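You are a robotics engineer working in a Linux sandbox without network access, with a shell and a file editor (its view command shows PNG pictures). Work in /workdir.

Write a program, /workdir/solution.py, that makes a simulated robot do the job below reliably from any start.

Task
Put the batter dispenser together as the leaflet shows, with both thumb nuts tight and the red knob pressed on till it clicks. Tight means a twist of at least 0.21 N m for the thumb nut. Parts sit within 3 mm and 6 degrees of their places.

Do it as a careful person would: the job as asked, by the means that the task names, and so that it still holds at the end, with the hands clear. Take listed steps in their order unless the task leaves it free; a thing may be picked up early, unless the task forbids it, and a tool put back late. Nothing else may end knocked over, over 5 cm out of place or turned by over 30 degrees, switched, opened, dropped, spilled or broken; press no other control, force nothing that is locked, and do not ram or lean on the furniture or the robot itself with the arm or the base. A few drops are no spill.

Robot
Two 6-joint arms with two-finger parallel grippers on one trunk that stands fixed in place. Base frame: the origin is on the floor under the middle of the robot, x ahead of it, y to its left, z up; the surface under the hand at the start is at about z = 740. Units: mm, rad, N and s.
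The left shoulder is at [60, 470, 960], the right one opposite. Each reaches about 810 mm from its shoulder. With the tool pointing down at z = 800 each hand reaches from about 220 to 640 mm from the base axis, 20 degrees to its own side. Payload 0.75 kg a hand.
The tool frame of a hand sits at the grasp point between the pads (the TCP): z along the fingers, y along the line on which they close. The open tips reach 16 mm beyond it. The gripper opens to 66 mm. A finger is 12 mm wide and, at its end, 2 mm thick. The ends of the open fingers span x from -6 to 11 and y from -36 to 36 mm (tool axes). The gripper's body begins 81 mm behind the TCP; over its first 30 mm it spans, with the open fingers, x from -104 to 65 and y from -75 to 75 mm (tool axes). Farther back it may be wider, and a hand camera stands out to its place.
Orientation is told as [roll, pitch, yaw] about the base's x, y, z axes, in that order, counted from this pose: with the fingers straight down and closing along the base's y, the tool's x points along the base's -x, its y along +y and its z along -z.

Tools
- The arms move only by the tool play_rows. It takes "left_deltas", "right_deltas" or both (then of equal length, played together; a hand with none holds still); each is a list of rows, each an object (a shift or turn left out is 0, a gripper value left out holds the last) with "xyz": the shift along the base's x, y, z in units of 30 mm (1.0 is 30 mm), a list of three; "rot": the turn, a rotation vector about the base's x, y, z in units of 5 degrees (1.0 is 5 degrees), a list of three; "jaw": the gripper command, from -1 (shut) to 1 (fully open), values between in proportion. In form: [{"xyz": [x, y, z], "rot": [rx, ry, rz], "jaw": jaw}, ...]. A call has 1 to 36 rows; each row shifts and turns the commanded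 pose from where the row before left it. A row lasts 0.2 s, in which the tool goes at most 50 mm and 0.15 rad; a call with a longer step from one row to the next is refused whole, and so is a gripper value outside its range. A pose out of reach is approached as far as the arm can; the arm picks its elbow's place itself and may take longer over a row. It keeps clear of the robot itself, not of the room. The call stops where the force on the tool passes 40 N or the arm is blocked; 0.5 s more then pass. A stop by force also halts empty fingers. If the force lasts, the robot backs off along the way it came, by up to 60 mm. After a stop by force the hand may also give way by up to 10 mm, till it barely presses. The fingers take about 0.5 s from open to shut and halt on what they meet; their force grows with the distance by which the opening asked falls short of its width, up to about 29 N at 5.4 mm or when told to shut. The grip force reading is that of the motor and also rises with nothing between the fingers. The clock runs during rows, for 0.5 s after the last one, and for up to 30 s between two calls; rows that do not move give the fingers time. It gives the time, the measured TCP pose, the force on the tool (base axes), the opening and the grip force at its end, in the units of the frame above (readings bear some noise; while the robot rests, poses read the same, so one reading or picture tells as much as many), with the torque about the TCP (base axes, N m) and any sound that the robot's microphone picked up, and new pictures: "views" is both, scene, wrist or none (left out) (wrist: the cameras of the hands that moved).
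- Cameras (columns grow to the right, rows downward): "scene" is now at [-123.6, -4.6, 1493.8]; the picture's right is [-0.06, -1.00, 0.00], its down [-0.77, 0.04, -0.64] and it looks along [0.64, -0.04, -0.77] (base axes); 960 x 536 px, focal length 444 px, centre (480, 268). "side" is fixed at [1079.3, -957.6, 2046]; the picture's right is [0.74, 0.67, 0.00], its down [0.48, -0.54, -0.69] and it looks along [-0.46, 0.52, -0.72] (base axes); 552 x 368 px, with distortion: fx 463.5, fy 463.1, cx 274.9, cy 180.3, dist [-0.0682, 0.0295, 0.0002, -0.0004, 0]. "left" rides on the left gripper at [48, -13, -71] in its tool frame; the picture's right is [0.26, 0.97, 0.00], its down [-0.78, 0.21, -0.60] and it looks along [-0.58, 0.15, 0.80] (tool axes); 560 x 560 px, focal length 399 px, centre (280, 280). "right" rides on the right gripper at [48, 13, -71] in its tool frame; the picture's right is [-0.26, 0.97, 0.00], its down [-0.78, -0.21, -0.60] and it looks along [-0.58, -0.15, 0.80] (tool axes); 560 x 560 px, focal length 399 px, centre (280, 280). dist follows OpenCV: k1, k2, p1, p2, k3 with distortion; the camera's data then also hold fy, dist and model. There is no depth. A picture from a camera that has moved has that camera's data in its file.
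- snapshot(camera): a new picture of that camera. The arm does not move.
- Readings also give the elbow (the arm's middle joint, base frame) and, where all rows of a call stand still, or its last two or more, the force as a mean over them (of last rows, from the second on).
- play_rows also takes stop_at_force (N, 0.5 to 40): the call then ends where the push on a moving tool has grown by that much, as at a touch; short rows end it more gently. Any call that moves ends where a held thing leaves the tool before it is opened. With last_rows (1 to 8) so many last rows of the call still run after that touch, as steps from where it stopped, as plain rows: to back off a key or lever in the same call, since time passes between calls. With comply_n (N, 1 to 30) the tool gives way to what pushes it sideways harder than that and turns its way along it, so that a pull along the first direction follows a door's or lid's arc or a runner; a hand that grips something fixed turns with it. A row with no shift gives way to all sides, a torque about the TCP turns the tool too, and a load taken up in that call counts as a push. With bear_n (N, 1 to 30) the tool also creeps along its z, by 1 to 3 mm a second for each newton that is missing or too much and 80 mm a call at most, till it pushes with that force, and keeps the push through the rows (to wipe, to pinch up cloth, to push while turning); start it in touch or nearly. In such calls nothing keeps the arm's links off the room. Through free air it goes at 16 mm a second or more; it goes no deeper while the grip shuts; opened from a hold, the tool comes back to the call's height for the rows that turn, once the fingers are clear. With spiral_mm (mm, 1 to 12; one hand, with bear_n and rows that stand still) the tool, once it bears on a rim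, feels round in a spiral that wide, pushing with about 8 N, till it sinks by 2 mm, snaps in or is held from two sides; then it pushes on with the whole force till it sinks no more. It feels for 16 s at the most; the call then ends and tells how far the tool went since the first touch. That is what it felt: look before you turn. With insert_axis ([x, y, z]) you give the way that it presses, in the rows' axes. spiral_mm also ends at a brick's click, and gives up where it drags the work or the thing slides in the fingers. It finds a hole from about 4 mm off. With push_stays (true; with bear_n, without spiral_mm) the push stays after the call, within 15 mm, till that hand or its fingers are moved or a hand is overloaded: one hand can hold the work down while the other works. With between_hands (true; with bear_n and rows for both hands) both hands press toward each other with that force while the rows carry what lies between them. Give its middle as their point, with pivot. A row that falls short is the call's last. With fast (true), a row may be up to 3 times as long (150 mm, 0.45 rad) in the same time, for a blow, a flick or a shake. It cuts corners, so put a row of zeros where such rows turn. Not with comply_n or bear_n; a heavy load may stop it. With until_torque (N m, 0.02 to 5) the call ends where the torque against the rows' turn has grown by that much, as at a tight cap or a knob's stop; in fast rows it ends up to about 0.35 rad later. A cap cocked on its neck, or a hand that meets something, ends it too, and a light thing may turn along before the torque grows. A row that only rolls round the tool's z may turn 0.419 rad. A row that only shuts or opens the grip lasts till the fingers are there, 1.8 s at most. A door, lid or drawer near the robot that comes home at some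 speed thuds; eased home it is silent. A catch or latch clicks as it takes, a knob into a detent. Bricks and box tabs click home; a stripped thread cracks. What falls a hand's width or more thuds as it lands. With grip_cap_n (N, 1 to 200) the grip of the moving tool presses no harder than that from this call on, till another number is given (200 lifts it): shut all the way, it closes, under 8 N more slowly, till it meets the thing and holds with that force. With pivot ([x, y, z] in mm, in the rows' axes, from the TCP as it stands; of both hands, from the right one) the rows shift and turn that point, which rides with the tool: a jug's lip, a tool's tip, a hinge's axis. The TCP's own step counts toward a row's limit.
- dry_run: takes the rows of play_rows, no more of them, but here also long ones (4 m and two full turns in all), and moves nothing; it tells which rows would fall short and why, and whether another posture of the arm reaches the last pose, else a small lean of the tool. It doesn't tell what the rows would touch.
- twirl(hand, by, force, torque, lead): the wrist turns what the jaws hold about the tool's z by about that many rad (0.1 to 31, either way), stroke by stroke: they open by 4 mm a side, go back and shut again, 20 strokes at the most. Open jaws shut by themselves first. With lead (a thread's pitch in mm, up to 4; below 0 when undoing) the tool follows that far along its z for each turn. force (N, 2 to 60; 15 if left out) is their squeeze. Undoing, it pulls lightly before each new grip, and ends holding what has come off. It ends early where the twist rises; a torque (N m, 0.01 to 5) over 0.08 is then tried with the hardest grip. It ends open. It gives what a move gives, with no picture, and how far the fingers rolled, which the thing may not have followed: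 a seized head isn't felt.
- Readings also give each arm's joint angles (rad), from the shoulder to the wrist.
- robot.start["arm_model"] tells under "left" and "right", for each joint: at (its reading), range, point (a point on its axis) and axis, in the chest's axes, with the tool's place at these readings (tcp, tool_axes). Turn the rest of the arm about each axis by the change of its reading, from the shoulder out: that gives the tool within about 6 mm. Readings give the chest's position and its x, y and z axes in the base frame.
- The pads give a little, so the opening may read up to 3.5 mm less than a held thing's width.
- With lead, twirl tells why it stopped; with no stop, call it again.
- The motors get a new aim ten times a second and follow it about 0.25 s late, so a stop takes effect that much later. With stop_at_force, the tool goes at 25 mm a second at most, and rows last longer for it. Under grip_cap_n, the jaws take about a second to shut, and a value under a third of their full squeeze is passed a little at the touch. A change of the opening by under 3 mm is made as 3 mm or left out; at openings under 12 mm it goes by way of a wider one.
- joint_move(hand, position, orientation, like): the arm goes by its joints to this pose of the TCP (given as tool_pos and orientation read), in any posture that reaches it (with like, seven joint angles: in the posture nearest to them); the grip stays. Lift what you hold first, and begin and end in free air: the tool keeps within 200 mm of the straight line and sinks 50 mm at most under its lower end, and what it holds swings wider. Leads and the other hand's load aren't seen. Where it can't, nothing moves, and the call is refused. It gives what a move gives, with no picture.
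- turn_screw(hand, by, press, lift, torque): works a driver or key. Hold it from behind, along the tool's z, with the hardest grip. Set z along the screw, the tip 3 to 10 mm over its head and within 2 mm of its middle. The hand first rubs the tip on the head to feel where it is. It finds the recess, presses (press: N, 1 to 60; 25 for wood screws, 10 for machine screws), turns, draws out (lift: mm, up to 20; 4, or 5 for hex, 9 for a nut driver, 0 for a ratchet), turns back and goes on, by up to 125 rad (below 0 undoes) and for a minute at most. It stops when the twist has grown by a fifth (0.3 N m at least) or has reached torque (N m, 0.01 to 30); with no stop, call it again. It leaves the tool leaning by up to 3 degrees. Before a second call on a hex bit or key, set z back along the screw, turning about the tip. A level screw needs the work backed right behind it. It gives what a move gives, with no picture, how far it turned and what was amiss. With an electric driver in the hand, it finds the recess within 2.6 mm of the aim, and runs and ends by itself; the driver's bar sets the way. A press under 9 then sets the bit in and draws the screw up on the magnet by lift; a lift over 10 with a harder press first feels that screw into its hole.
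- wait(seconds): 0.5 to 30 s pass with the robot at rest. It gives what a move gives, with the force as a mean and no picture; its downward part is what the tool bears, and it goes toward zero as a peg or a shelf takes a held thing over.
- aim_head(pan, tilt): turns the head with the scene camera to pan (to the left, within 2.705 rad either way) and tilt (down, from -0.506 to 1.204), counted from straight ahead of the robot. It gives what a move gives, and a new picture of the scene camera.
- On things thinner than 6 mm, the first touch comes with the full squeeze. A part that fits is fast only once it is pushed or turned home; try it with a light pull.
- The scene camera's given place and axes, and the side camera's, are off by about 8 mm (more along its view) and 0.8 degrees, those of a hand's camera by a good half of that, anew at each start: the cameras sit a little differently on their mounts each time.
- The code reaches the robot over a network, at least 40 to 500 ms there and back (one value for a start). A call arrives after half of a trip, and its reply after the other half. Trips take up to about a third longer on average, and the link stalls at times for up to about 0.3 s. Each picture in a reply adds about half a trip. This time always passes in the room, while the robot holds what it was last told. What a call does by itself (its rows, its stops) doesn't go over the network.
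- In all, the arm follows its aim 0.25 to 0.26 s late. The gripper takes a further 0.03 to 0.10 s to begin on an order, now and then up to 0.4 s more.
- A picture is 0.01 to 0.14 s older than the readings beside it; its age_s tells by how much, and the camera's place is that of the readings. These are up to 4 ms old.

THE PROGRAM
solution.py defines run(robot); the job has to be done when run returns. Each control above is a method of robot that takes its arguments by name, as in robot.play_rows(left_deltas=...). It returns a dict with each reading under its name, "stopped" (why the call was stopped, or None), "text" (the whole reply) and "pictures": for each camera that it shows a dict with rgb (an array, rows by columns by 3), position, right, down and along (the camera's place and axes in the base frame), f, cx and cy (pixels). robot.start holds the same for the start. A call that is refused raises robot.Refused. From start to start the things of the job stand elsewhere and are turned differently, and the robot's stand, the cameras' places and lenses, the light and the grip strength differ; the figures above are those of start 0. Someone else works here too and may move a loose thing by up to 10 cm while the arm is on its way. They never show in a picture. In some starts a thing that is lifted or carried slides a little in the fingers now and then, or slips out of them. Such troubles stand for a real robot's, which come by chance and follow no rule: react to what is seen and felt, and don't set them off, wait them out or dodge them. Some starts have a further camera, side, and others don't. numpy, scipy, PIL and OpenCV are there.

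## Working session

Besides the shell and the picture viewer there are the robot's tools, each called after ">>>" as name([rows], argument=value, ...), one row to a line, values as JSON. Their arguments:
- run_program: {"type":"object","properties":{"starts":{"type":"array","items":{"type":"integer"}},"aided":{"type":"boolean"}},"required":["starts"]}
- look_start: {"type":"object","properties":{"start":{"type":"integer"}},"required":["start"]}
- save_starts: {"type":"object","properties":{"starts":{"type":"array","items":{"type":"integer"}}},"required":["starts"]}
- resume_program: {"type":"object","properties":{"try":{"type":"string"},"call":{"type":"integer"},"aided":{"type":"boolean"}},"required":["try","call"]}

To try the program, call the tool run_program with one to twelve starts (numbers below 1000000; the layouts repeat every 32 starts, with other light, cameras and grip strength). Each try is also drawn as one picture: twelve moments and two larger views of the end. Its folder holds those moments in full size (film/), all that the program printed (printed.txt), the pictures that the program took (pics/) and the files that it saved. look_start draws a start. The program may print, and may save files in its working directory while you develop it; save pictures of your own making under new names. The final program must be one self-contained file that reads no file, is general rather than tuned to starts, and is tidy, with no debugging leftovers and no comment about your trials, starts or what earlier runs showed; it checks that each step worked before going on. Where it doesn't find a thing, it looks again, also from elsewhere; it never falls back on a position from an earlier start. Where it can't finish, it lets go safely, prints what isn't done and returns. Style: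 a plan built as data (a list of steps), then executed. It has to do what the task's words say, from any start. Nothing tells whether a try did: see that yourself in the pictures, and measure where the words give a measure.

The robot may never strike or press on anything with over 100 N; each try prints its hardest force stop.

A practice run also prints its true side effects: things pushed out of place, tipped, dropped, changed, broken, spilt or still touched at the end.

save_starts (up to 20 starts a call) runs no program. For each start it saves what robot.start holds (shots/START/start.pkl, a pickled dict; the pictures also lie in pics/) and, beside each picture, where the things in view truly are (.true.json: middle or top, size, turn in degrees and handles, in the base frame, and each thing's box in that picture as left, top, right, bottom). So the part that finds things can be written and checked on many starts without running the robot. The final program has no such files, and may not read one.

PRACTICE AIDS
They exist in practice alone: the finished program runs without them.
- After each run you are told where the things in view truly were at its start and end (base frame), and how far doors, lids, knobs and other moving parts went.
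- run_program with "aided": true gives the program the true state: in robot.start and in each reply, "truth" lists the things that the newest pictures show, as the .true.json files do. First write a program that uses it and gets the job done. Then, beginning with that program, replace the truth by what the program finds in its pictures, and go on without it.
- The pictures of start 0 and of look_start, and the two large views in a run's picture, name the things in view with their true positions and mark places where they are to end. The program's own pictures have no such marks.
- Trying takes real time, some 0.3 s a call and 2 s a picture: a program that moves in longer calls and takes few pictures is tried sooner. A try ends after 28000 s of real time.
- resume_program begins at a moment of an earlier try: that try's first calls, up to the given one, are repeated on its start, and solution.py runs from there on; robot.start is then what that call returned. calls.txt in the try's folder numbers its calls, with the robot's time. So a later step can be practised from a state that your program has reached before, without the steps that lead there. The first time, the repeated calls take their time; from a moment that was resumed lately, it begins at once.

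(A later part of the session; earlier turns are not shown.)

>>> run_program(starts=[32,34,35,36,39,43,46,51,57,61], aided=true)

```text
start 32: the program ran to its end; ended at 2790 s after 945 calls; force stops 0; side effects: none; picture: runs/033_start32/film.png
truly, at the start (base frame, mm): dispenser base middle [470.0, -31.0, 759.0], turned 127.0 degrees; drip catcher middle [387.0, 275.0, 759.0], turned -148.0 degrees; square post middle [530.0, -195.0, 829.0], turned -90.0 degrees; square post middle [530.0, -270.0, 829.0], turned -90.0 degrees; batter funnel middle [505.0, 185.0, 800.0], turned -90.0 degrees; valve rod middle [435.0, -270.0, 815.0], turned -90.0 degrees; coil spring middle [270.0, -338.0, 747.0], turned 139.0 degrees; portion ring middle [457.0, -326.0, 753.0], turned -40.0 degrees; bridge bar middle [335.0, -17.0, 751.0], turned -90.0 degrees; thumb nut middle [271.0, 40.0, 748.0], turned -58.0 degrees; thumb nut middle [400.0, 150.0, 756.0], turned 156.0 degrees; lift knob middle [263.0, -66.0, 751.0], turned 173.0 degrees; batter dispenser leaflet middle [691.0, -25.0, 873.0], turned -90.0 degrees; number ball middle [315.0, 365.0, 762.0], turned -90.0 degrees; number ball middle [370.0, 392.0, 762.0], turned -90.0 degrees
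truly, at the end (base frame, mm): dispenser base middle [470.0, -31.0, 759.0], turned 128.0 degrees; drip catcher middle [470.0, -32.0, 767.0], turned 100.0 degrees; square post middle [423.0, 31.0, 835.0], turned -54.0 degrees; square post middle [518.0, -93.0, 835.0], turned -53.0 degrees; batter funnel middle [470.0, -32.0, 846.0], turned -52.0 degrees; valve rod middle [471.0, -32.0, 863.0], turned -97.0 degrees; coil spring middle [470.0, -32.0, 883.0], turned 130.0 degrees; portion ring middle [469.0, -32.0, 877.0], turned 99.0 degrees; bridge bar middle [471.0, -31.0, 903.0], turned -53.0 degrees; thumb nut middle [518.0, -93.0, 915.0], turned -156.0 degrees; thumb nut middle [423.0, 31.0, 915.0], turned 30.0 degrees; lift knob middle [471.0, -32.0, 930.0], turned 83.0 degrees; number ball middle [315.0, 420.0, 762.0], turned -90.0 degrees; number ball middle [315.0, 365.0, 762.0], turned -90.0 degrees; number ball middle [315.0, 475.0, 762.0], turned -90.0 degrees; number ball middle [370.0, 392.0, 762.0], turned -90.0 degrees
Trying to set the red knob on the rod: the knob is no longer where it was.
Trying to set the red knob on the rod: the rod is not where it was.
Trying to set the red knob on the rod: the rod is not where it was.
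The dispenser is put together.
calls 945 cpu 290 MB 491 heard ['snap']

start 34: the program ran to its end; ended at 2691 s after 980 calls; force stops 0; side effects: none; picture: runs/033_start34/film.png
truly, at the start (base frame, mm): dispenser base middle [512.0, -32.0, 759.0], turned -17.0 degrees; drip catcher middle [389.0, 302.0, 753.0], turned 178.0 degrees; square post middle [580.0, -195.0, 829.0], turned -90.0 degrees; square post middle [580.0, -270.0, 829.0], turned -90.0 degrees; batter funnel middle [555.0, 185.0, 800.0], turned -90.0 degrees; valve rod middle [485.0, -270.0, 815.0], turned -90.0 degrees; coil spring middle [512.0, -336.0, 747.0], turned 0.0 degrees; portion ring middle [303.0, -74.0, 749.0], turned 41.0 degrees; bridge bar middle [360.0, -25.0, 754.0], turned -90.0 degrees; thumb nut middle [315.0, 237.0, 751.0], turned -40.0 degrees; thumb nut middle [381.0, -172.0, 756.0], turned -77.0 degrees; lift knob middle [306.0, -306.0, 751.0], turned 37.0 degrees; number ball middle [365.0, 365.0, 762.0], turned -90.0 degrees
truly, at the end (base frame, mm): dispenser base middle [511.0, -17.0, 759.0], turned -27.0 degrees; drip catcher middle [510.0, -17.0, 767.0], turned -134.0 degrees; square post middle [442.0, 19.0, 835.0], turned -27.0 degrees; square post middle [581.0, -52.0, 835.0], turned -117.0 degrees; batter funnel middle [511.0, -17.0, 846.0], turned 154.0 degrees; valve rod middle [511.0, -16.0, 863.0], turned -119.0 degrees; coil spring middle [511.0, -16.0, 883.0], turned 96.0 degrees; portion ring middle [512.0, -15.0, 877.0], turned 101.0 degrees; bridge bar middle [510.0, -17.0, 903.0], turned -27.0 degrees; thumb nut middle [442.0, 19.0, 915.0], turned -32.0 degrees; thumb nut middle [581.0, -52.0, 915.0], turned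 83.0 degrees; lift knob middle [511.0, -16.0, 930.0], turned -66.0 degrees; number ball middle [365.0, 420.0, 762.0], turned -90.0 degrees; number ball middle [365.0, 365.0, 762.0], turned -90.0 degrees; number ball middle [365.0, 475.0, 762.0], turned -90.0 degrees; number ball middle [420.0, 392.0, 762.0], turned -90.0 degrees
Trying to tighten the first thumb nut: the fingers missed the nut.
Trying to tighten the second thumb nut: the fingers missed the nut.
The dispenser is put together.
calls 980 cpu 243 MB 470 heard ['snap']

start 35: the program ran to its end; ended at 3224 s after 1077 calls; force stops 0; side effects: none; picture: runs/033_start35/film.png
truly, at the start (base frame, mm): dispenser base middle [504.0, 14.0, 759.0], turned -88.0 degrees; drip catcher middle [388.0, 251.0, 761.0], turned 40.0 degrees; square post middle [580.0, -145.0, 829.0], turned -90.0 degrees; square post middle [580.0, -220.0, 829.0], turned -90.0 degrees; batter funnel middle [555.0, 235.0, 800.0], turned -90.0 degrees; valve rod middle [485.0, -220.0, 815.0], turned -90.0 degrees; coil spring middle [536.0, -290.0, 755.0], turned 170.0 degrees; portion ring middle [315.0, -23.0, 749.0], turned 81.0 degrees; bridge bar middle [360.0, 25.0, 754.0], turned -90.0 degrees; thumb nut middle [305.0, 88.0, 748.0], turned 104.0 degrees; thumb nut middle [303.0, 36.0, 748.0], turned -98.0 degrees; lift knob middle [536.0, -173.0, 759.0], turned 94.0 degrees; number ball middle [365.0, 415.0, 762.0], turned -90.0 degrees; batter dispenser leaflet middle [741.0, 25.0, 873.0], turned -90.0 degrees
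truly, at the end (base frame, mm): dispenser base middle [510.0, 11.0, 759.0], turned -86.0 degrees; drip catcher middle [511.0, 11.0, 767.0], turned -46.0 degrees; square post middle [504.0, 89.0, 835.0], turned 4.0 degrees; square post middle [515.0, -66.0, 835.0], turned -86.0 degrees; batter funnel middle [509.0, 11.0, 846.0], turned -85.0 degrees; valve rod middle [510.0, 11.0, 863.0], turned -29.0 degrees; coil spring middle [510.0, 11.0, 883.0], turned -107.0 degrees; portion ring middle [509.0, 11.0, 877.0], turned 41.0 degrees; bridge bar middle [510.0, 11.0, 903.0], turned -86.0 degrees; thumb nut middle [504.0, 89.0, 915.0], turned -13.0 degrees; thumb nut middle [515.0, -66.0, 915.0], turned 86.0 degrees; lift knob middle [313.0, -77.0, 751.0], turned 68.0 degrees; number ball middle [365.0, 415.0, 762.0], turned -90.0 degrees; number ball middle [365.0, 470.0, 762.0], turned -90.0 degrees; number ball middle [420.0, 442.0, 762.0], turned -90.0 degrees; number ball middle [365.0, 525.0, 762.0], turned -90.0 degrees
Trying to set the red knob on the rod: the rod is not where it was.
Trying to set the red knob on the rod: the rod is not where it was.
Trying to set the red knob on the rod: the rod is not where it was.
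Trying to set the red knob on the rod: the rod is not where it was.
Trying to set the red knob on the rod: the rod is not where it was.
Trying to set the red knob on the rod: the rod is not where it was.
Not done: set the red knob on the rod; press the knob till it clicks.
calls 1077 cpu 302 MB 482 heard []

start 36: the program ran to its end; ended at 3205 s after 1109 calls; force stops 0; side effects: none; picture: runs/033_start36/film.png
truly, at the start (base frame, mm): dispenser base middle [513.0, 50.0, 759.0], turned 9.0 degrees; drip catcher middle [321.0, 256.0, 760.0], turned 152.0 degrees; square post middle [580.0, -95.0, 829.0], turned -90.0 degrees; square post middle [580.0, -170.0, 829.0], turned -90.0 degrees; batter funnel middle [555.0, 285.0, 800.0], turned -90.0 degrees; valve rod middle [485.0, -170.0, 815.0], turned -90.0 degrees; coil spring middle [426.0, -242.0, 755.0], turned -155.0 degrees; portion ring middle [528.0, -225.0, 754.0], turned -28.0 degrees; bridge bar middle [376.0, 73.0, 754.0], turned -89.0 degrees; thumb nut middle [375.0, 396.0, 748.0], turned -61.0 degrees; thumb nut middle [457.0, 258.0, 756.0], turned 169.0 degrees; lift knob middle [493.0, -115.0, 759.0], turned -17.0 degrees; number ball middle [365.0, 465.0, 762.0], turned -90.0 degrees; number ball middle [420.0, 492.0, 762.0], turned -90.0 degrees; number ball middle [365.0, 520.0, 762.0], turned -90.0 degrees; upper globe half middle [560.0, 505.0, 785.0], turned -90.0 degrees
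truly, at the end (base frame, mm): dispenser base middle [513.0, 50.0, 759.0], turned 9.0 degrees; drip catcher middle [513.0, 49.0, 767.0], turned -50.0 degrees; square post middle [436.0, 38.0, 835.0], turned -83.0 degrees; batter funnel middle [512.0, 50.0, 846.0], turned -171.0 degrees; valve rod middle [512.0, 50.0, 863.0], turned -148.0 degrees; portion ring middle [511.0, 50.0, 877.0], turned 77.0 degrees; bridge bar middle [513.0, 51.0, 903.0], turned 9.0 degrees; thumb nut middle [436.0, 38.0, 915.0], turned 158.0 degrees; thumb nut middle [590.0, 63.0, 915.0], turned 79.0 degrees; lift knob middle [512.0, 50.0, 930.0], turned -64.0 degrees; number ball middle [365.0, 520.0, 762.0], turned -90.0 degrees; number ball middle [420.0, 492.0, 762.0], turned -90.0 degrees; number ball middle [365.0, 575.0, 762.0], turned -90.0 degrees; upper globe half middle [560.0, 505.0, 785.0], turned -90.0 degrees; hand wheel middle [360.0, 730.0, 765.0], turned -90.0 degrees
Trying to stand the first post in its socket: the base is not where it was.
Trying to stand the first post in its socket: the left arm was stopped on its way.
Trying to stand the second post in its socket: the post did not reach its seat.
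Trying to tighten the second thumb nut: the fingers missed the nut.
Trying to set the red knob on the rod: the rod is not where it was.
The dispenser is put together.
calls 1109 cpu 310 MB 410 heard ['snap']

start 39: the program ran to its end; ended at 2988 s after 1003 calls; force stops 0; side effects: none; picture: runs/033_start39/film.png
truly, at the start (base frame, mm): dispenser base middle [390.0, 75.0, 759.0], turned -90.0 degrees; drip catcher middle [281.0, 394.0, 753.0], turned 6.0 degrees; square post middle [480.0, -95.0, 829.0], turned -90.0 degrees; square post middle [480.0, -170.0, 829.0], turned -90.0 degrees; batter funnel middle [455.0, 285.0, 800.0], turned -90.0 degrees; valve rod middle [385.0, -170.0, 815.0], turned -90.0 degrees; coil spring middle [486.0, 22.0, 755.0], turned -69.0 degrees; portion ring middle [327.0, -116.0, 757.0], turned -120.0 degrees; bridge bar middle [278.0, 77.0, 754.0], turned -95.0 degrees; thumb nut middle [330.0, 257.0, 756.0], turned 100.0 degrees; thumb nut middle [487.0, 132.0, 748.0], turned 127.0 degrees; lift knob middle [215.0, -197.0, 756.0], turned -67.0 degrees; upper globe half middle [460.0, 505.0, 785.0], turned -90.0 degrees; number ball middle [265.0, 465.0, 762.0], turned -90.0 degrees; number ball middle [265.0, 520.0, 762.0], turned -90.0 degrees; batter dispenser leaflet middle [637.0, 57.0, 873.0], turned -90.0 degrees
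truly, at the end (base frame, mm): dispenser base middle [390.0, 75.0, 759.0], turned -90.0 degrees; drip catcher middle [391.0, 74.0, 767.0], turned 52.0 degrees; square post middle [390.0, 153.0, 835.0], turned -2.0 degrees; square post middle [390.0, -3.0, 835.0], turned -2.0 degrees; batter funnel middle [391.0, 75.0, 846.0], turned -90.0 degrees; valve rod middle [391.0, 75.0, 863.0], turned -143.0 degrees; portion ring middle [391.0, 76.0, 877.0], turned -164.0 degrees; bridge bar middle [390.0, 75.0, 903.0], turned -90.0 degrees; thumb nut middle [390.0, 153.0, 915.0], turned -13.0 degrees; thumb nut middle [390.0, -3.0, 915.0], turned 131.0 degrees; lift knob middle [391.0, 75.0, 930.0], turned -169.0 degrees; number ball middle [265.0, 465.0, 762.0], turned -90.0 degrees; number ball middle [265.0, 520.0, 762.0], turned -90.0 degrees; number ball middle [265.0, 575.0, 762.0], turned -90.0 degrees; upper globe half middle [460.0, 505.0, 785.0], turned -90.0 degrees; hand wheel middle [260.0, 730.0, 765.0], turned -90.0 degrees
Trying to hang the funnel on the studs: the funnel did not reach its seat.
Trying to put the spring on the rod: the spring did not reach its seat.
Trying to put the spring on the rod: the spring did not reach its seat.
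Trying to put the spring on the rod: the spring has shifted.
Trying to set the second thumb nut on: the nut is no longer where it was.
Trying to set the red knob on the rod: the rod is not where it was.
Trying to set the red knob on the rod: the rod is not where it was.
The dispenser is put together.
calls 1003 cpu 334 MB 558 heard ['snap']

start 43: the program ran to its end; ended at 2366 s after 872 calls; force stops 0; side effects: none; picture: runs/033_start43/film.png
truly, at the start (base frame, mm): dispenser base middle [468.0, 25.0, 759.0], turned -84.0 degrees; drip catcher middle [397.0, 206.0, 761.0], turned -73.0 degrees; square post middle [530.0, -145.0, 829.0], turned -90.0 degrees; square post middle [530.0, -220.0, 829.0], turned -90.0 degrees; batter funnel middle [505.0, 235.0, 800.0], turned -90.0 degrees; valve rod middle [435.0, -220.0, 815.0], turned -90.0 degrees; coil spring middle [368.0, -131.0, 763.0], turned 68.0 degrees; portion ring middle [450.0, -277.0, 753.0], turned 144.0 degrees; bridge bar middle [336.0, 32.0, 751.0], turned -90.0 degrees; thumb nut middle [251.0, 67.0, 748.0], turned 6.0 degrees; thumb nut middle [288.0, 345.0, 748.0], turned -88.0 degrees; lift knob middle [272.0, -73.0, 751.0], turned -113.0 degrees; number ball middle [315.0, 415.0, 762.0], turned -90.0 degrees; number ball middle [370.0, 442.0, 762.0], turned -90.0 degrees; batter dispenser leaflet middle [693.0, 47.0, 873.0], turned -90.0 degrees; number ball middle [315.0, 470.0, 762.0], turned -90.0 degrees
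truly, at the end (base frame, mm): dispenser base middle [468.0, 25.0, 759.0], turned -84.0 degrees; drip catcher middle [469.0, 25.0, 767.0], turned -157.0 degrees; square post middle [460.0, 103.0, 835.0], turned 5.0 degrees; square post middle [476.0, -52.0, 835.0], turned -85.0 degrees; batter funnel middle [469.0, 25.0, 846.0], turned -84.0 degrees; valve rod middle [469.0, 25.0, 863.0], turned 8.0 degrees; portion ring middle [470.0, 25.0, 877.0], turned -72.0 degrees; bridge bar middle [469.0, 25.0, 903.0], turned -84.0 degrees; thumb nut middle [476.0, -52.0, 915.0], turned -75.0 degrees; thumb nut middle [460.0, 103.0, 915.0], turned 104.0 degrees; lift knob middle [469.0, 25.0, 930.0], turned -90.0 degrees; number ball middle [315.0, 415.0, 762.0], turned -90.0 degrees; number ball middle [315.0, 470.0, 762.0], turned -90.0 degrees; number ball middle [370.0, 442.0, 762.0], turned -90.0 degrees; number ball middle [370.0, 497.0, 762.0], turned -90.0 degrees; number ball middle [315.0, 525.0, 762.0], turned -90.0 degrees
Trying to lay the bar over the rod and the studs: the bar is no longer where it was.
Trying to set the red knob on the rod: the rod is not where it was.
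Trying to set the red knob on the rod: the rod is not where it was.
The dispenser is put together.
calls 872 cpu 281 MB 512 heard ['snap']

start 46: the program ran to its end; ended at 1035 s after 354 calls; force stops 0; side effects: none; picture: runs/033_start46/film.png
truly, at the start (base frame, mm): dispenser base middle [512.0, 87.0, 759.0], turned -138.0 degrees; drip catcher middle [395.0, 301.0, 761.0], turned -101.0 degrees; square post middle [580.0, -95.0, 829.0], turned -90.0 degrees; square post middle [580.0, -170.0, 829.0], turned -90.0 degrees; batter funnel middle [555.0, 331.0, 800.0], turned -99.0 degrees; valve rod middle [485.0, -170.0, 815.0], turned -90.0 degrees; coil spring middle [524.0, -214.0, 763.0], turned 78.0 degrees; portion ring middle [518.0, -42.0, 754.0], turned 169.0 degrees; bridge bar middle [332.0, 68.0, 750.0], turned -90.0 degrees; thumb nut middle [331.0, 296.0, 756.0], turned -99.0 degrees; thumb nut middle [422.0, 228.0, 756.0], turned -25.0 degrees; lift knob middle [302.0, -121.0, 751.0], turned -11.0 degrees; number ball middle [365.0, 465.0, 762.0], turned -90.0 degrees; number ball middle [365.0, 520.0, 762.0], turned -90.0 degrees; number ball middle [420.0, 547.0, 762.0], turned -90.0 degrees; upper globe half middle [560.0, 505.0, 785.0], turned -90.0 degrees
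truly, at the end (base frame, mm): dispenser base middle [512.0, 87.0, 759.0], turned -138.0 degrees; drip catcher middle [511.0, 86.0, 767.0], turned -45.0 degrees; square post middle [402.0, 286.0, 754.0], turned 135.0 degrees; square post middle [580.0, -170.0, 829.0], turned -90.0 degrees; batter funnel middle [555.0, 331.0, 800.0], turned -99.0 degrees; valve rod middle [485.0, -170.0, 815.0], turned -90.0 degrees; coil spring middle [355.0, -69.0, 763.0], turned 45.0 degrees; portion ring middle [399.0, -24.0, 749.0], turned -148.0 degrees; bridge bar middle [322.0, 69.0, 744.0], turned -84.0 degrees; thumb nut middle [331.0, 296.0, 756.0], turned -99.0 degrees; thumb nut middle [422.0, 228.0, 756.0], turned -25.0 degrees; lift knob middle [302.0, -121.0, 751.0], turned -11.0 degrees; number ball middle [365.0, 465.0, 762.0], turned -90.0 degrees; number ball middle [365.0, 520.0, 762.0], turned -90.0 degrees; number ball middle [420.0, 492.0, 762.0], turned -90.0 degrees; number ball middle [365.0, 575.0, 762.0], turned -90.0 degrees
Trying to stand the first post in its socket: the post cannot be set down.
Trying to stand the first post in its socket: the base is not where it was.
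Trying to stand the first post in its socket: the left arm was stopped on its way.
Trying to stand the first post in its socket: the left arm was stopped on its way.
Trying to stand the first post in its socket: the post did not reach its seat.
Trying to stand the first post in its socket: the base is not where it was.
Not done: stand the first post in its socket; stand the second post in its socket; hang the funnel on the studs; stand the valve rod in the funnel; put the spring on the rod; put the red ring on the rod; lay the bar over the rod and the studs; set the first thumb nut on; tighten the first thumb nut; set the second thumb nut on; tighten the second thumb nut; set the red knob on the rod; press the knob till it clicks.
calls 354 cpu 230 MB 335 heard []

start 51: the program ran to its end; ended at 2420 s after 786 calls; force stops 0; side effects: none; picture: runs/033_start51/film.png
truly, at the start (base frame, mm): dispenser base middle [432.0, -84.0, 759.0], turned -87.0 degrees; drip catcher middle [403.0, 224.0, 759.0], turned 2.0 degrees; square post middle [530.0, -245.0, 829.0], turned -90.0 degrees; square post middle [530.0, -320.0, 829.0], turned -90.0 degrees; batter funnel middle [505.0, 135.0, 800.0], turned -90.0 degrees; valve rod middle [435.0, -320.0, 815.0], turned -90.0 degrees; coil spring middle [544.0, 10.0, 755.0], turned 73.0 degrees; portion ring middle [266.0, -341.0, 754.0], turned 17.0 degrees; bridge bar middle [283.0, -79.0, 752.0], turned -83.0 degrees; thumb nut middle [279.0, 253.0, 748.0], turned 66.0 degrees; thumb nut middle [328.0, 137.0, 756.0], turned -60.0 degrees; lift knob middle [320.0, -271.0, 759.0], turned -6.0 degrees; number ball middle [315.0, 315.0, 762.0], turned -90.0 degrees; number ball middle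 [370.0, 342.0, 762.0], turned -90.0 degrees; number ball middle [315.0, 370.0, 762.0], turned -90.0 degrees; batter dispenser leaflet middle [691.0, -75.0, 873.0], turned -90.0 degrees
truly, at the end (base frame, mm): dispenser base middle [432.0, -84.0, 759.0], turned -87.0 degrees; drip catcher middle [432.0, -84.0, 767.0], turned -115.0 degrees; square post middle [427.0, -6.0, 835.0], turned 2.0 degrees; square post middle [437.0, -162.0, 835.0], turned -88.0 degrees; batter funnel middle [432.0, -84.0, 846.0], turned -87.0 degrees; valve rod middle [432.0, -84.0, 863.0], turned -57.0 degrees; coil spring middle [431.0, -84.0, 883.0], turned 90.0 degrees; portion ring middle [431.0, -84.0, 877.0], turned 152.0 degrees; bridge bar middle [432.0, -84.0, 903.0], turned -87.0 degrees; thumb nut middle [427.0, -6.0, 915.0], turned 117.0 degrees; thumb nut middle [436.0, -162.0, 915.0], turned -113.0 degrees; lift knob middle [432.0, -84.0, 930.0], turned -3.0 degrees; number ball middle [315.0, 370.0, 762.0], turned -90.0 degrees; number ball middle [370.0, 397.0, 762.0], turned -90.0 degrees; number ball middle [315.0, 315.0, 762.0], turned -90.0 degrees; number ball middle [370.0, 342.0, 762.0], turned -90.0 degrees
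Trying to stand the second post in its socket: the right arm was stopped on its way.
The dispenser is put together.
calls 786 cpu 264 MB 606 heard ['snap']

start 57: the program ran to its end; ended at 3322 s after 1138 calls; force stops 0; side effects: none; picture: runs/033_start57/film.png
truly, at the start (base frame, mm): dispenser base middle [440.0, 25.0, 759.0], turned -90.0 degrees; drip catcher middle [341.0, 212.0, 761.0], turned 97.0 degrees; square post middle [530.0, -145.0, 829.0], turned -90.0 degrees; square post middle [530.0, -220.0, 829.0], turned -90.0 degrees; batter funnel middle [505.0, 235.0, 800.0], turned -90.0 degrees; valve rod middle [435.0, -220.0, 815.0], turned -90.0 degrees; coil spring middle [253.0, -167.0, 747.0], turned -89.0 degrees; bridge bar middle [335.0, 18.0, 752.0], turned -93.0 degrees; thumb nut middle [314.0, 359.0, 748.0], turned -12.0 degrees; thumb nut middle [261.0, -20.0, 748.0], turned 167.0 degrees; lift knob middle [361.0, -130.0, 759.0], turned 64.0 degrees; upper globe half middle [510.0, 455.0, 785.0], turned -90.0 degrees; batter dispenser leaflet middle [691.0, 25.0, 873.0], turned -90.0 degrees
truly, at the end (base frame, mm): dispenser base middle [440.0, 25.0, 759.0], turned -90.0 degrees; drip catcher middle [440.0, 25.0, 767.0], turned 52.0 degrees; square post middle [440.0, 103.0, 835.0], turned -1.0 degrees; square post middle [440.0, -53.0, 835.0], turned -1.0 degrees; batter funnel middle [440.0, 25.0, 846.0], turned -90.0 degrees; coil spring middle [439.0, 25.0, 883.0], turned -63.0 degrees; portion ring middle [439.0, 24.0, 877.0], turned -41.0 degrees; bridge bar middle [440.0, 25.0, 903.0], turned -90.0 degrees; thumb nut middle [440.0, 103.0, 915.0], turned -162.0 degrees; thumb nut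 middle [440.0, -53.0, 915.0], turned -168.0 degrees; lift knob middle [440.0, 25.0, 931.0], turned -15.0 degrees; upper globe half middle [510.0, 455.0, 785.0], turned -90.0 degrees; hand wheel middle [310.0, 680.0, 765.0], turned -90.0 degrees; draw globe base middle [440.0, 680.0, 752.0], turned -90.0 degrees
Trying to move the parts that would be shut in: the fingers missed the spring.
Trying to move the parts that would be shut in: the fingers missed the spring.
Trying to set the second thumb nut on: the nut is no longer where it was.
Trying to set the red knob on the rod: the rod is not where it was.
Trying to set the red knob on the rod: the rod is not where it was.
Trying to set the red knob on the rod: the rod is not where it was.
Trying to set the red knob on the rod: the rod is not where it was.
Trying to set the red knob on the rod: the rod is not where it was.
Trying to set the red knob on the rod: the rod is not where it was.
Not done: set the red knob on the rod; press the knob till it clicks.
calls 1138 cpu 474 MB 596 heard []

start 61: the program ran to its end; ended at 2709 s after 961 calls; force stops 0; side effects: none; picture: runs/033_start61/film.png
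truly, at the start (base frame, mm): dispenser base middle [440.0, -75.0, 759.0], turned -90.0 degrees; drip catcher middle [369.0, 72.0, 761.0], turned 45.0 degrees; square post middle [530.0, -245.0, 829.0], turned -90.0 degrees; square post middle [530.0, -320.0, 829.0], turned -90.0 degrees; batter funnel middle [480.0, 168.0, 800.0], turned 90.0 degrees; valve rod middle [435.0, -320.0, 815.0], turned -90.0 degrees; coil spring middle [485.0, -217.0, 763.0], turned 49.0 degrees; portion ring middle [393.0, -375.0, 754.0], turned 35.0 degrees; bridge bar middle [343.0, -77.0, 749.0], turned -86.0 degrees; thumb nut middle [362.0, 180.0, 756.0], turned 132.0 degrees; thumb nut middle [390.0, 250.0, 748.0], turned -57.0 degrees; lift knob middle [545.0, -26.0, 751.0], turned 138.0 degrees; number ball middle [315.0, 315.0, 762.0], turned -90.0 degrees; number ball middle [370.0, 343.0, 762.0], turned -90.0 degrees; batter dispenser leaflet middle [691.0, -75.0, 873.0], turned -90.0 degrees; number ball middle [315.0, 370.0, 762.0], turned -90.0 degrees
truly, at the end (base frame, mm): dispenser base middle [440.0, -75.0, 759.0], turned -90.0 degrees; drip catcher middle [441.0, -74.0, 767.0], turned 30.0 degrees; square post middle [441.0, 3.0, 835.0], turned -1.0 degrees; square post middle [440.0, -153.0, 835.0], turned -91.0 degrees; batter funnel middle [441.0, -75.0, 846.0], turned 90.0 degrees; valve rod middle [441.0, -75.0, 863.0], turned -44.0 degrees; coil spring middle [441.0, -75.0, 883.0], turned 51.0 degrees; portion ring middle [439.0, -74.0, 877.0], turned 165.0 degrees; bridge bar middle [441.0, -75.0, 903.0], turned -90.0 degrees; thumb nut middle [440.0, -152.0, 915.0], turned -157.0 degrees; thumb nut middle [441.0, 2.0, 915.0], turned -114.0 degrees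; lift knob middle [441.0, -75.0, 930.0], turned 157.0 degrees; number ball middle [315.0, 425.0, 762.0], turned -90.0 degrees; number ball middle [315.0, 370.0, 762.0], turned -90.0 degrees; number ball middle [370.0, 398.0, 762.0], turned -90.0 degrees; number ball middle [315.0, 315.0, 762.0], turned -90.0 degrees
Trying to move the parts that would be shut in: the knob is no longer where it was.
Trying to stand the second post in its socket: the right arm was stopped on its way.
Trying to lay the bar over the rod and the studs: the bar cannot be set down.
Trying to tighten the second thumb nut: the fingers missed the nut.
Trying to set the red knob on the rod: the rod is not where it was.
The dispenser is put together.
calls 961 cpu 357 MB 561 heard ['snap']
```

```bash
cd /workdir; ls; wc -l src/*.py; ls runs | tail -15; cat mk.sh
```

```text
dev
last.sh
mk.sh
pics
runs
shots
solution.py
src
start0
tmp
   162 src/10_base.py
   135 src/20_shape.py
    70 src/25_parts.py
   135 src/30_view.py
   196 src/32_fit.py
    56 src/35_calib.py
   180 src/40_arm.py
    98 src/50_room.py
   120 src/55_kinds.py
   138 src/60_cell.py
   161 src/65_eyes.py
   150 src/70_skills.py
   341 src/80_build.py
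    56 src/90_plan.py
  1998 total
032_start1
032_start12
032_start14
032_start30
032_start7
033_start32
033_start34
033_start35
033_start36
033_start39
033_start43
033_start46
033_start51
033_start57
033_start61
cat src/*.py dev/tail.py $1 > solution.py
```

```bash
cd /workdir; cat src/10_base.py src/20_shape.py src/25_parts.py
```

```text
"""Puts the batter dispenser together with two soft, uncalibrated arms.

The program first calibrates both arms from their hand cameras' pictures. It
then finds every part by fitting a model of its edges to those pictures, and
works through PLAN. Lengths are mm; a pose is a 4 x 4 matrix.
"""
from contextlib import suppress
from copy import copy
from functools import cached_property
from itertools import dropwhile, product, zip_longest
from typing import NamedTuple

import cv2
import numpy as np
from scipy import ndimage
from scipy.spatial import cKDTree
from scipy.spatial.transform import Rotation

HANDS = ("left", "right")
TABLE = 740.0
DOWN = np.diag([-1.0, 1.0, -1.0])
UP = np.array([0.0, 0.0, 1.0])
norm = np.linalg.norm


class Trouble(Exception):
    """A step did not go as it should."""


# ---------------------------------------------------------------- geometry

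def frame(p=(0, 0, 0), R=None):
    """Pose(s) from position(s) and rotation(s)."""
    p = np.asarray(p, float)
    R = np.eye(3) if R is None else R
    T = np.zeros(np.broadcast_shapes(p.shape[:-1], R.shape[:-2]) + (4, 4))
    T[..., :3, :3], T[..., :3, 3], T[..., 3, 3] = R, p, 1
    return T


def inverse(T):
    R = np.swapaxes(T[..., :3, :3], -1, -2)
    return frame(-(R @ T[..., :3, 3:])[..., 0], R)


def carry(T, points):
    """The points, given in the frame(s) T, in T's parent frame."""
    points = np.asarray(points, float)
    if points.ndim == 1:
        return T[..., :3, :3] @ points + T[..., :3, 3]
    return points @ np.swapaxes(T[..., :3, :3], -1, -2) + T[..., None, :3, 3]


def about(axis, angle):
    """Rotation(s) by angle (rad) about the axis 0, 1 or 2."""
    c, s = np.cos(angle), np.sin(angle)
    R = np.zeros(np.shape(angle) + (3, 3))
    i, j = (axis + 1) % 3, (axis + 2) % 3
    R[..., axis, axis] = 1
    R[..., i, i], R[..., i, j], R[..., j, i], R[..., j, j] = c, -s, s, c
    return R


def spin(degrees):
    return about(2, np.radians(degrees))


def turn(degrees):
    """Rotation from a rotation vector in degrees."""
    return cv2.Rodrigues(np.radians(np.asarray(degrees, float)))[0]


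def turn_of(R):
    return np.degrees(Rotation.from_matrix(R).as_rotvec())


def unit(v):
    return v / (norm(v, axis=-1, keepdims=True) + 1e-12)


def nudge(T, x):
    """T shifted by x[:3] and turned by x[3:] about its own origin, in the parent's axes."""
    return frame(T[:3, 3] + x[:3], turn(x[3:]) @ T[:3, :3])


def gap(A, B):
    """The nudge that takes B to A."""
    return np.r_[A[:3, 3] - B[:3, 3], turn_of(A[:3, :3] @ B[:3, :3].T)]


def raised(T, dz):
    return frame([0, 0, dz]) @ T


def pointing(heading, lean=0.0):
    """Tool axes with the fingers down, their tips leaning by `lean` toward `heading`."""
    return spin(heading) @ about(1, -np.radians(lean)) @ DOWN


def tilt_of(T):
    return np.degrees(np.arccos(np.clip(T[2, 2], -1, 1)))


def yaw_of(T):
    return np.degrees(np.arctan2(T[1, 0], T[0, 0]))


def grid(*axes):
    """Every combination of the given values, one to a row."""
    return np.stack(np.meshgrid(*axes, indexing="ij"), -1).reshape(-1, len(axes)).astype(float)


class Links:
    """An arm's kinematics as the motors read them, with the elbow up."""

    LOW = np.array([-2.0, -1.2, 0.5, -1.7, 0.3, -2.8])
    HIGH = np.array([2.0, 1.17, 2.7, 1.7, 2.1, 2.8])

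    def __init__(self, start, hand):
        model = start["arm_model"][hand]
        shoulder, elbow, wrist = np.array(model["point"])[[1, 3, 5]]
        self.shoulder = shoulder + start["chest position"]
        self.upper, self.fore = norm(elbow - shoulder), norm(wrist - elbow)
        self.hand = norm(model["tcp"] - wrist)
        out = unit((wrist - shoulder)[:2]) @ (elbow - shoulder)[:2]
        self.bend = np.arctan2(out, (elbow - shoulder)[2]) - model["at"][1]
        self.key, self.signs = hand + "_joint angles", np.where([1, 0, 0, 1, 0, 1], np.sign(model["axis"][0][2]), 1)

    def read(self, reply):
        return self.signs * np.delete(reply[self.key], 2)

    def chain(self, q):
        """Tool pose, elbow, wrist and the forearm's axes."""
        plane = about(2, q[..., 0])
        elbow = self.shoulder + self.upper * (plane @ about(1, q[..., 1] + self.bend))[..., 2]
        fore = plane @ about(1, q[..., 1] + q[..., 2])
        wrist = elbow + self.fore * fore[..., 2]
        R = fore @ about(2, q[..., 3]) @ about(1, q[..., 4]) @ about(2, q[..., 5])
        return frame(wrist + self.hand * R[..., 2], R), elbow, wrist, fore

    def pose(self, q):
        return self.chain(np.asarray(q, float))[0]

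    def joints(self, T):
        """Joint angles for the pose(s); NaN where out of reach."""
        w = T[..., :3, 3] - self.hand * T[..., :3, 2] - self.shoulder
        out, high = np.hypot(w[..., 0], w[..., 1]), w[..., 2]
        a, b = self.upper, self.fore
        with np.errstate(invalid="ignore"):
            fold = np.arccos((out ** 2 + high ** 2 - a * a - b * b) / (2 * a * b))
        q1 = np.arctan2(w[..., 1], w[..., 0])
        q2 = np.arctan2(out, high) - np.arctan2(b * np.sin(fold), a + b * np.cos(fold)) - self.bend
        q3 = fold + self.bend
        M = np.swapaxes(about(2, q1) @ about(1, q2 + q3), -1, -2) @ T[..., :3, :3]
        return np.stack([q1, q2, q3, np.arctan2(M[..., 1, 2], M[..., 0, 2]),
                         np.arccos(np.clip(M[..., 2, 2], -1, 1)),
                         np.arctan2(M[..., 2, 1], -M[..., 2, 0])], -1)

    def room(self, q):
        """How far (rad) the joints are inside their limits; negative where they are not."""
        return np.nan_to_num(np.minimum(q - self.LOW, self.HIGH - q).min(-1), nan=-1)

# ---------------------------------------------------------------- shapes

class Shape:
    """A rigid thing made of boxes and turned profiles, with its foot at z = 0."""

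    def __init__(self, colour=None):
        self.colour = colour
        self.lines, self.circles, self.cones, self.boxes = [], [], [], []
        self.skin = np.zeros((0, 3))

    def loop(self, x, y, z, half_x, half_y):
        """Draws a level rectangle."""
        corners = [(x + a * half_x, y + b * half_y, z) for a, b in [(-1, -1), (1, -1), (1, 1), (-1, 1)]]
        self.lines += list(zip(corners, corners[1:] + corners[:1]))
        return self

    def circle(self, x, y, z, radius):
        """Draws a level circle."""
        self.circles.append((x, y, z, radius, 0, 1, 0, -1))
        return self

    def box(self, x, y, z0, z1, half_x, half_y, foot=True):
        self.loop(x, y, z1, half_x, half_y)
        if foot:
            self.loop(x, y, z0, half_x, half_y)
            self.lines += [(corner, corner[:2] + (z1,)) for corner, _ in self.lines[-4:]]
        low, high = np.array([x - half_x, y - half_y, z0]), np.array([x + half_x, y + half_y, z1])
        self.boxes.append((low, high))
        points = grid(*[np.linspace(a, b, int((b - a) / 4) + 2) for a, b in zip(low, high)])
        self.skin = np.vstack([self.skin, points[((points == low) | (points == high)).any(1)]])
        return self

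    def lathe(self, profile, x=0, y=0, hidden=()):
        """Adds a turned profile of (radius, height) points; the `hidden` ones show no crease."""
        profile = np.array(profile, float)
        normals = unit(np.diff(profile, axis=0))[:, ::-1] * [1, -1]
        for i, (radius, z) in enumerate(profile):
            before, after = normals[max(i - 1, 0)], normals[min(i, len(normals) - 1)]
            if radius == 0 or i in hidden:
                continue
            if 0 < i < len(normals) and before @ after > 0.85:
                self.circles.append((x, y, z, radius, *before, *after))
            else:
                self.circle(x, y, z, radius)
        for a, b in zip(profile, profile[1:]):
            self.cones.append((x, y, *a, *b))
            for radius, z in np.linspace(a, b, int(norm(b - a) / 4) + 2):
                angle = np.linspace(0, 2 * np.pi, int(radius * 1.5) + 4, endpoint=False)
                ring = np.c_[x + radius * np.cos(angle), y + radius * np.sin(angle), z + 0 * angle]
                self.skin = np.vstack([self.skin, ring])
        return self

    def plus(self, other, offset):
        """A new shape: this one and the other, shifted by `offset`."""
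        both, (dx, dy, dz) = Shape(self.colour), offset
        both.lines = self.lines + [np.add(line, offset) for line in other.lines]
        both.boxes = self.boxes + [np.add(box, offset) for box in other.boxes]
        both.circles = self.circles + [(x + dx, y + dy, z + dz, *rest) for x, y, z, *rest in other.circles]
        both.cones = self.cones + [np.add(cone, (dx, dy, 0, dz, 0, dz)) for cone in other.cones]
        both.skin = np.vstack([self.skin, other.skin + offset])
        return both

    @cached_property
    def middle(self):
        return (self.skin.min(0) + self.skin.max(0)) / 2

    @cached_property
    def radius(self):
        return norm(self.skin - self.middle, axis=1).max()

    @cached_property
    def corners(self):
        """A thinned-out skin."""
        return self.skin[np.unique(np.round(self.skin / 9), axis=0, return_index=True)[1]]

    @cached_property
    def length(self):
        """About how long its edges are in all."""
        return (sum(norm(np.subtract(a, b)) for a, b in self.lines) + sum(6.3 * c[3] for c in self.circles)
                + sum(2 * abs(c[5] - c[3]) for c in self.cones))

    def outline(self, eye, step):
        """Points on the edges that can be seen from `eye`, and the edges' directions there."""
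        lines = list(self.lines)
        for x, y, r0, z0, r1, z1 in self.cones:
            if z0 != z1:
                reach = (r0 + (r1 - r0) * (eye[2] - z0) / (z1 - z0)) / (np.hypot(eye[0] - x, eye[1] - y) + 1e-6)
                for side in (-1, 1) if abs(reach) < 1 else ():
                    angle = np.arctan2(eye[1] - y, eye[0] - x) + side * np.arccos(reach)
                    c, s = np.cos(angle), np.sin(angle)
                    lines.append([(x + r0 * c, y + r0 * s, z0), (x + r1 * c, y + r1 * s, z1)])
        points, ways = [], []
        for a, b in np.array(lines, float).reshape(-1, 2, 3):
            n = max(1, round(norm(b - a) / step))
            points.append(a + (np.arange(n)[:, None] + 0.5) / n * (b - a))
            ways.append(np.tile(unit(b - a), (n, 1)))
        for x, y, z, radius, r0, z0, r1, z1 in self.circles:
            angle = np.linspace(0, 2 * np.pi, max(8, round(2 * np.pi * radius / step)), endpoint=False)
            out = np.c_[np.cos(angle), np.sin(angle), 0 * angle]
            ring = (x, y, z) + radius * out
            across, above = ((eye - ring) * out).sum(1), eye[2] - z
            rim = (across * r0 + above * z0) * (across * r1 + above * z1) < 0
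            points.append(ring[rim])
            ways.append(np.cross(UP, out[rim]))
        points, ways = np.vstack(points), np.vstack(ways)
        seen = ~self.hides(points, eye) & (norm(np.cross(ways, unit(eye - points)), axis=1) > 0.2)
        return points[seen], ways[seen]

    def hides(self, points, eye):
        """Which of the points this shape hides from `eye`."""
        far = norm(eye - points, axis=1)
        way = (eye - points) / far[:, None]
        hit = np.zeros(len(points), bool)
        with np.errstate(all="ignore"):
            for low, high in self.boxes:
                a, b = (low + 0.1 - points) / way, (high - 0.1 - points) / way
                enter, leave = np.minimum(a, b).max(1), np.maximum(a, b).min(1)
                hit |= (leave > enter) & (leave > 0) & (enter < far)
            for x, y, r0, z0, r1, z1 in self.cones:
                flat = points[:, :2] - (x, y)
                if z0 == z1:
                    t = (z0 - points[:, 2]) / way[:, 2]
                    radius = norm(flat + t[:, None] * way[:, :2], axis=1)
                    hit |= (t > 0.5) & (t < far) & ((radius - r0) * (radius - r1) < 0)
                    continue
                slope = (r1 - r0) / (z1 - z0)
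                radius = r0 + slope * (points[:, 2] - z0)
                a = (way[:, :2] ** 2).sum(1) - (slope * way[:, 2]) ** 2
                b = (flat * way[:, :2]).sum(1) - radius * slope * way[:, 2]
                root = np.sqrt(b * b - a * ((flat ** 2).sum(1) - radius ** 2))
                for t in ((root - b) / a, (-root - b) / a):
                    z = points[:, 2] + t * way[:, 2]
                    hit |= (t > 0.5) & (t < far) & ((z - z0) * (z - z1) < 0)
        return hit

# ---------------------------------------------------------------- the kit

SPAN, RACK = 78.0, (310, -25, 750)


def base_shape():
    shape = Shape("teal").box(0, 0, 0, 14, 94.4, 54.2, foot=False).lathe([(31, 14), (31, 18.2), (27.6, 18.2), (27.6, 14)], hidden=(0, 3))
    for x in (-SPAN, SPAN):
        shape.box(x, 0, 14, 37.8, 11, 11).loop(x, 0, 37.8, 6.25, 6.25)
    return shape


def funnel_shape():
    shape = Shape().lathe([(11.5, 0), (11.5, 10), (55.3, 67.8), (55.3, 105), (53, 105), (53, 68), (13.1, 13.7), (7.9, 13.7)])
    for x in (-SPAN, SPAN):
        shape.box(x * 73.5 / SPAN, 0, 97, 105, 19.5, 12.75).circle(x, 0, 105, 3.85)
    return shape


def bar_shape():
    shape = Shape("teal").box(0, 0, 0, 8, 93, 13)
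    for x, radius in [(-SPAN, 3.6), (0, 4.85), (SPAN, 3.6)]:
        shape.circle(x, 0, 8, radius)
    return shape


def workplace_shape():
    shape = Shape().box(424.7, -232.2, 740, 748, 149.3, 82.1, foot=False).box(424.7, 182, 740, 748, 149.3, 82, foot=False)
    for y in (-195, -270):
        shape.box(530, y, 748, 767.3, 11.3, 11.3)
    return shape.lathe([(15.8, 748), (15.8, 759.3)], 435, -270)


def ground(spots):
    """The height of the table, or of a board on it, at these places."""
    x, y = spots[..., 0], spots[..., 1]
    return TABLE * (x > 226) + 8.0 * ((abs(x - 424.7) < 149.3) & ((abs(y + 232.2) < 82.1) | (abs(y - 182) < 82)))


def leaflet_points(front, right):
    """The leaflets' slanting plane, whose foot is at x = `front`, from y = `right` on to the left."""
    height, y = grid(np.arange(0, 272, 7), np.arange(right, 900, 8)).T
    prop = grid(np.arange(0, 160, 7), [right], np.arange(0, 272, 7))
    return np.vstack([np.c_[0.58 * height, y, height], prop[prop[:, 0] > 0.58 * prop[:, 2]]]) + [front, 0, TABLE]


def unseen_points():
    """What the arms keep clear of until they have seen where things stand."""
    return np.vstack([grid(np.arange(200, 760, 12), np.arange(-500, 700, 12), [TABLE + 175]), leaflet_points(530, -600)])


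def fixture_points(leaflet_edge):
    """The workplace, the leaflets behind it and the neighbouring kit, as points to keep clear of."""
    more = Shape().lathe([(27.3, 748), (27.3, 760.5), (12, 760.5)], 505, 185).lathe([(4, 748), (4, 760)], 435, -195)
    more.box(310, -65, 740, 750, 26, 5).box(310, 15, 740, 750, 26, 5).box(310, -25, 740, 746, 5, 40)
    more.box(425, 430, 740, 748, 150, 85).box(342, 420, 748, 770, 36, 64).lathe([(55, 748), (55, 823), (0, 823)], 510, 405)
    beyond = grid(np.arange(260, 600, 12), np.arange(540, 900, 12), [790])
    return np.vstack([WORKPLACE.skin, more.skin, beyond, leaflet_points(587, leaflet_edge)])


PLUG = [(0, 0), (4.8, 1.2), (8.6, 4.4), (10.5, 9), (10.7, 15), (9, 19.5), (4, 26.3)]
BASE, FUNNEL, BAR, WORKPLACE = base_shape(), funnel_shape(), bar_shape(), workplace_shape()
LEAFLET, LEAFLET_POSE = Shape().box(153, 0, -3, 0, 153, 210, foot=False), frame([591.5, 0, TABLE], turn([0, -59.9, 0]))
CUP = Shape().lathe([(0, 0.4), (26, 0.4), (26, 25.7), (23.1, 25.7), (23.1, 4.5), (0, 4.5)])
POST = Shape().box(0, 0, 0, 137, 5.95, 5.95).lathe([(2.9, 137), (2.9, 161.8), (2, 163), (0, 163)], hidden=(1,))
ROD = Shape().lathe(PLUG + [(4, 68.5), (13.7, 68.5), (13.7, 72.3), (4, 72.3), (4, 132.5), (2.5, 134), (0, 134)], hidden=(7,))
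SPRING = Shape().lathe([(6.9, 0.5), (6.9, 29.5), (5.3, 29.5)])
RING = Shape("red").lathe([(8.3, 0.3), (13.3, 0.3), (13.3, 17.7), (8.3, 17.7), (8.3, 0.3)], hidden=(4,))
NUT = Shape("dark").lathe([(3.3, 0), (7, 0), (7, 5.8), (13.7, 5.8), (13.7, 17), (3.3, 17), (3.3, 0)], hidden=(6,))
KNOB = Shape("red").lathe([(4, 0.3), (14.8, 0.3), (14.8, 16.6), (14.2, 18.2), (12.4, 19.9), (8.7, 21.9), (4, 22.8), (0, 23)])
```

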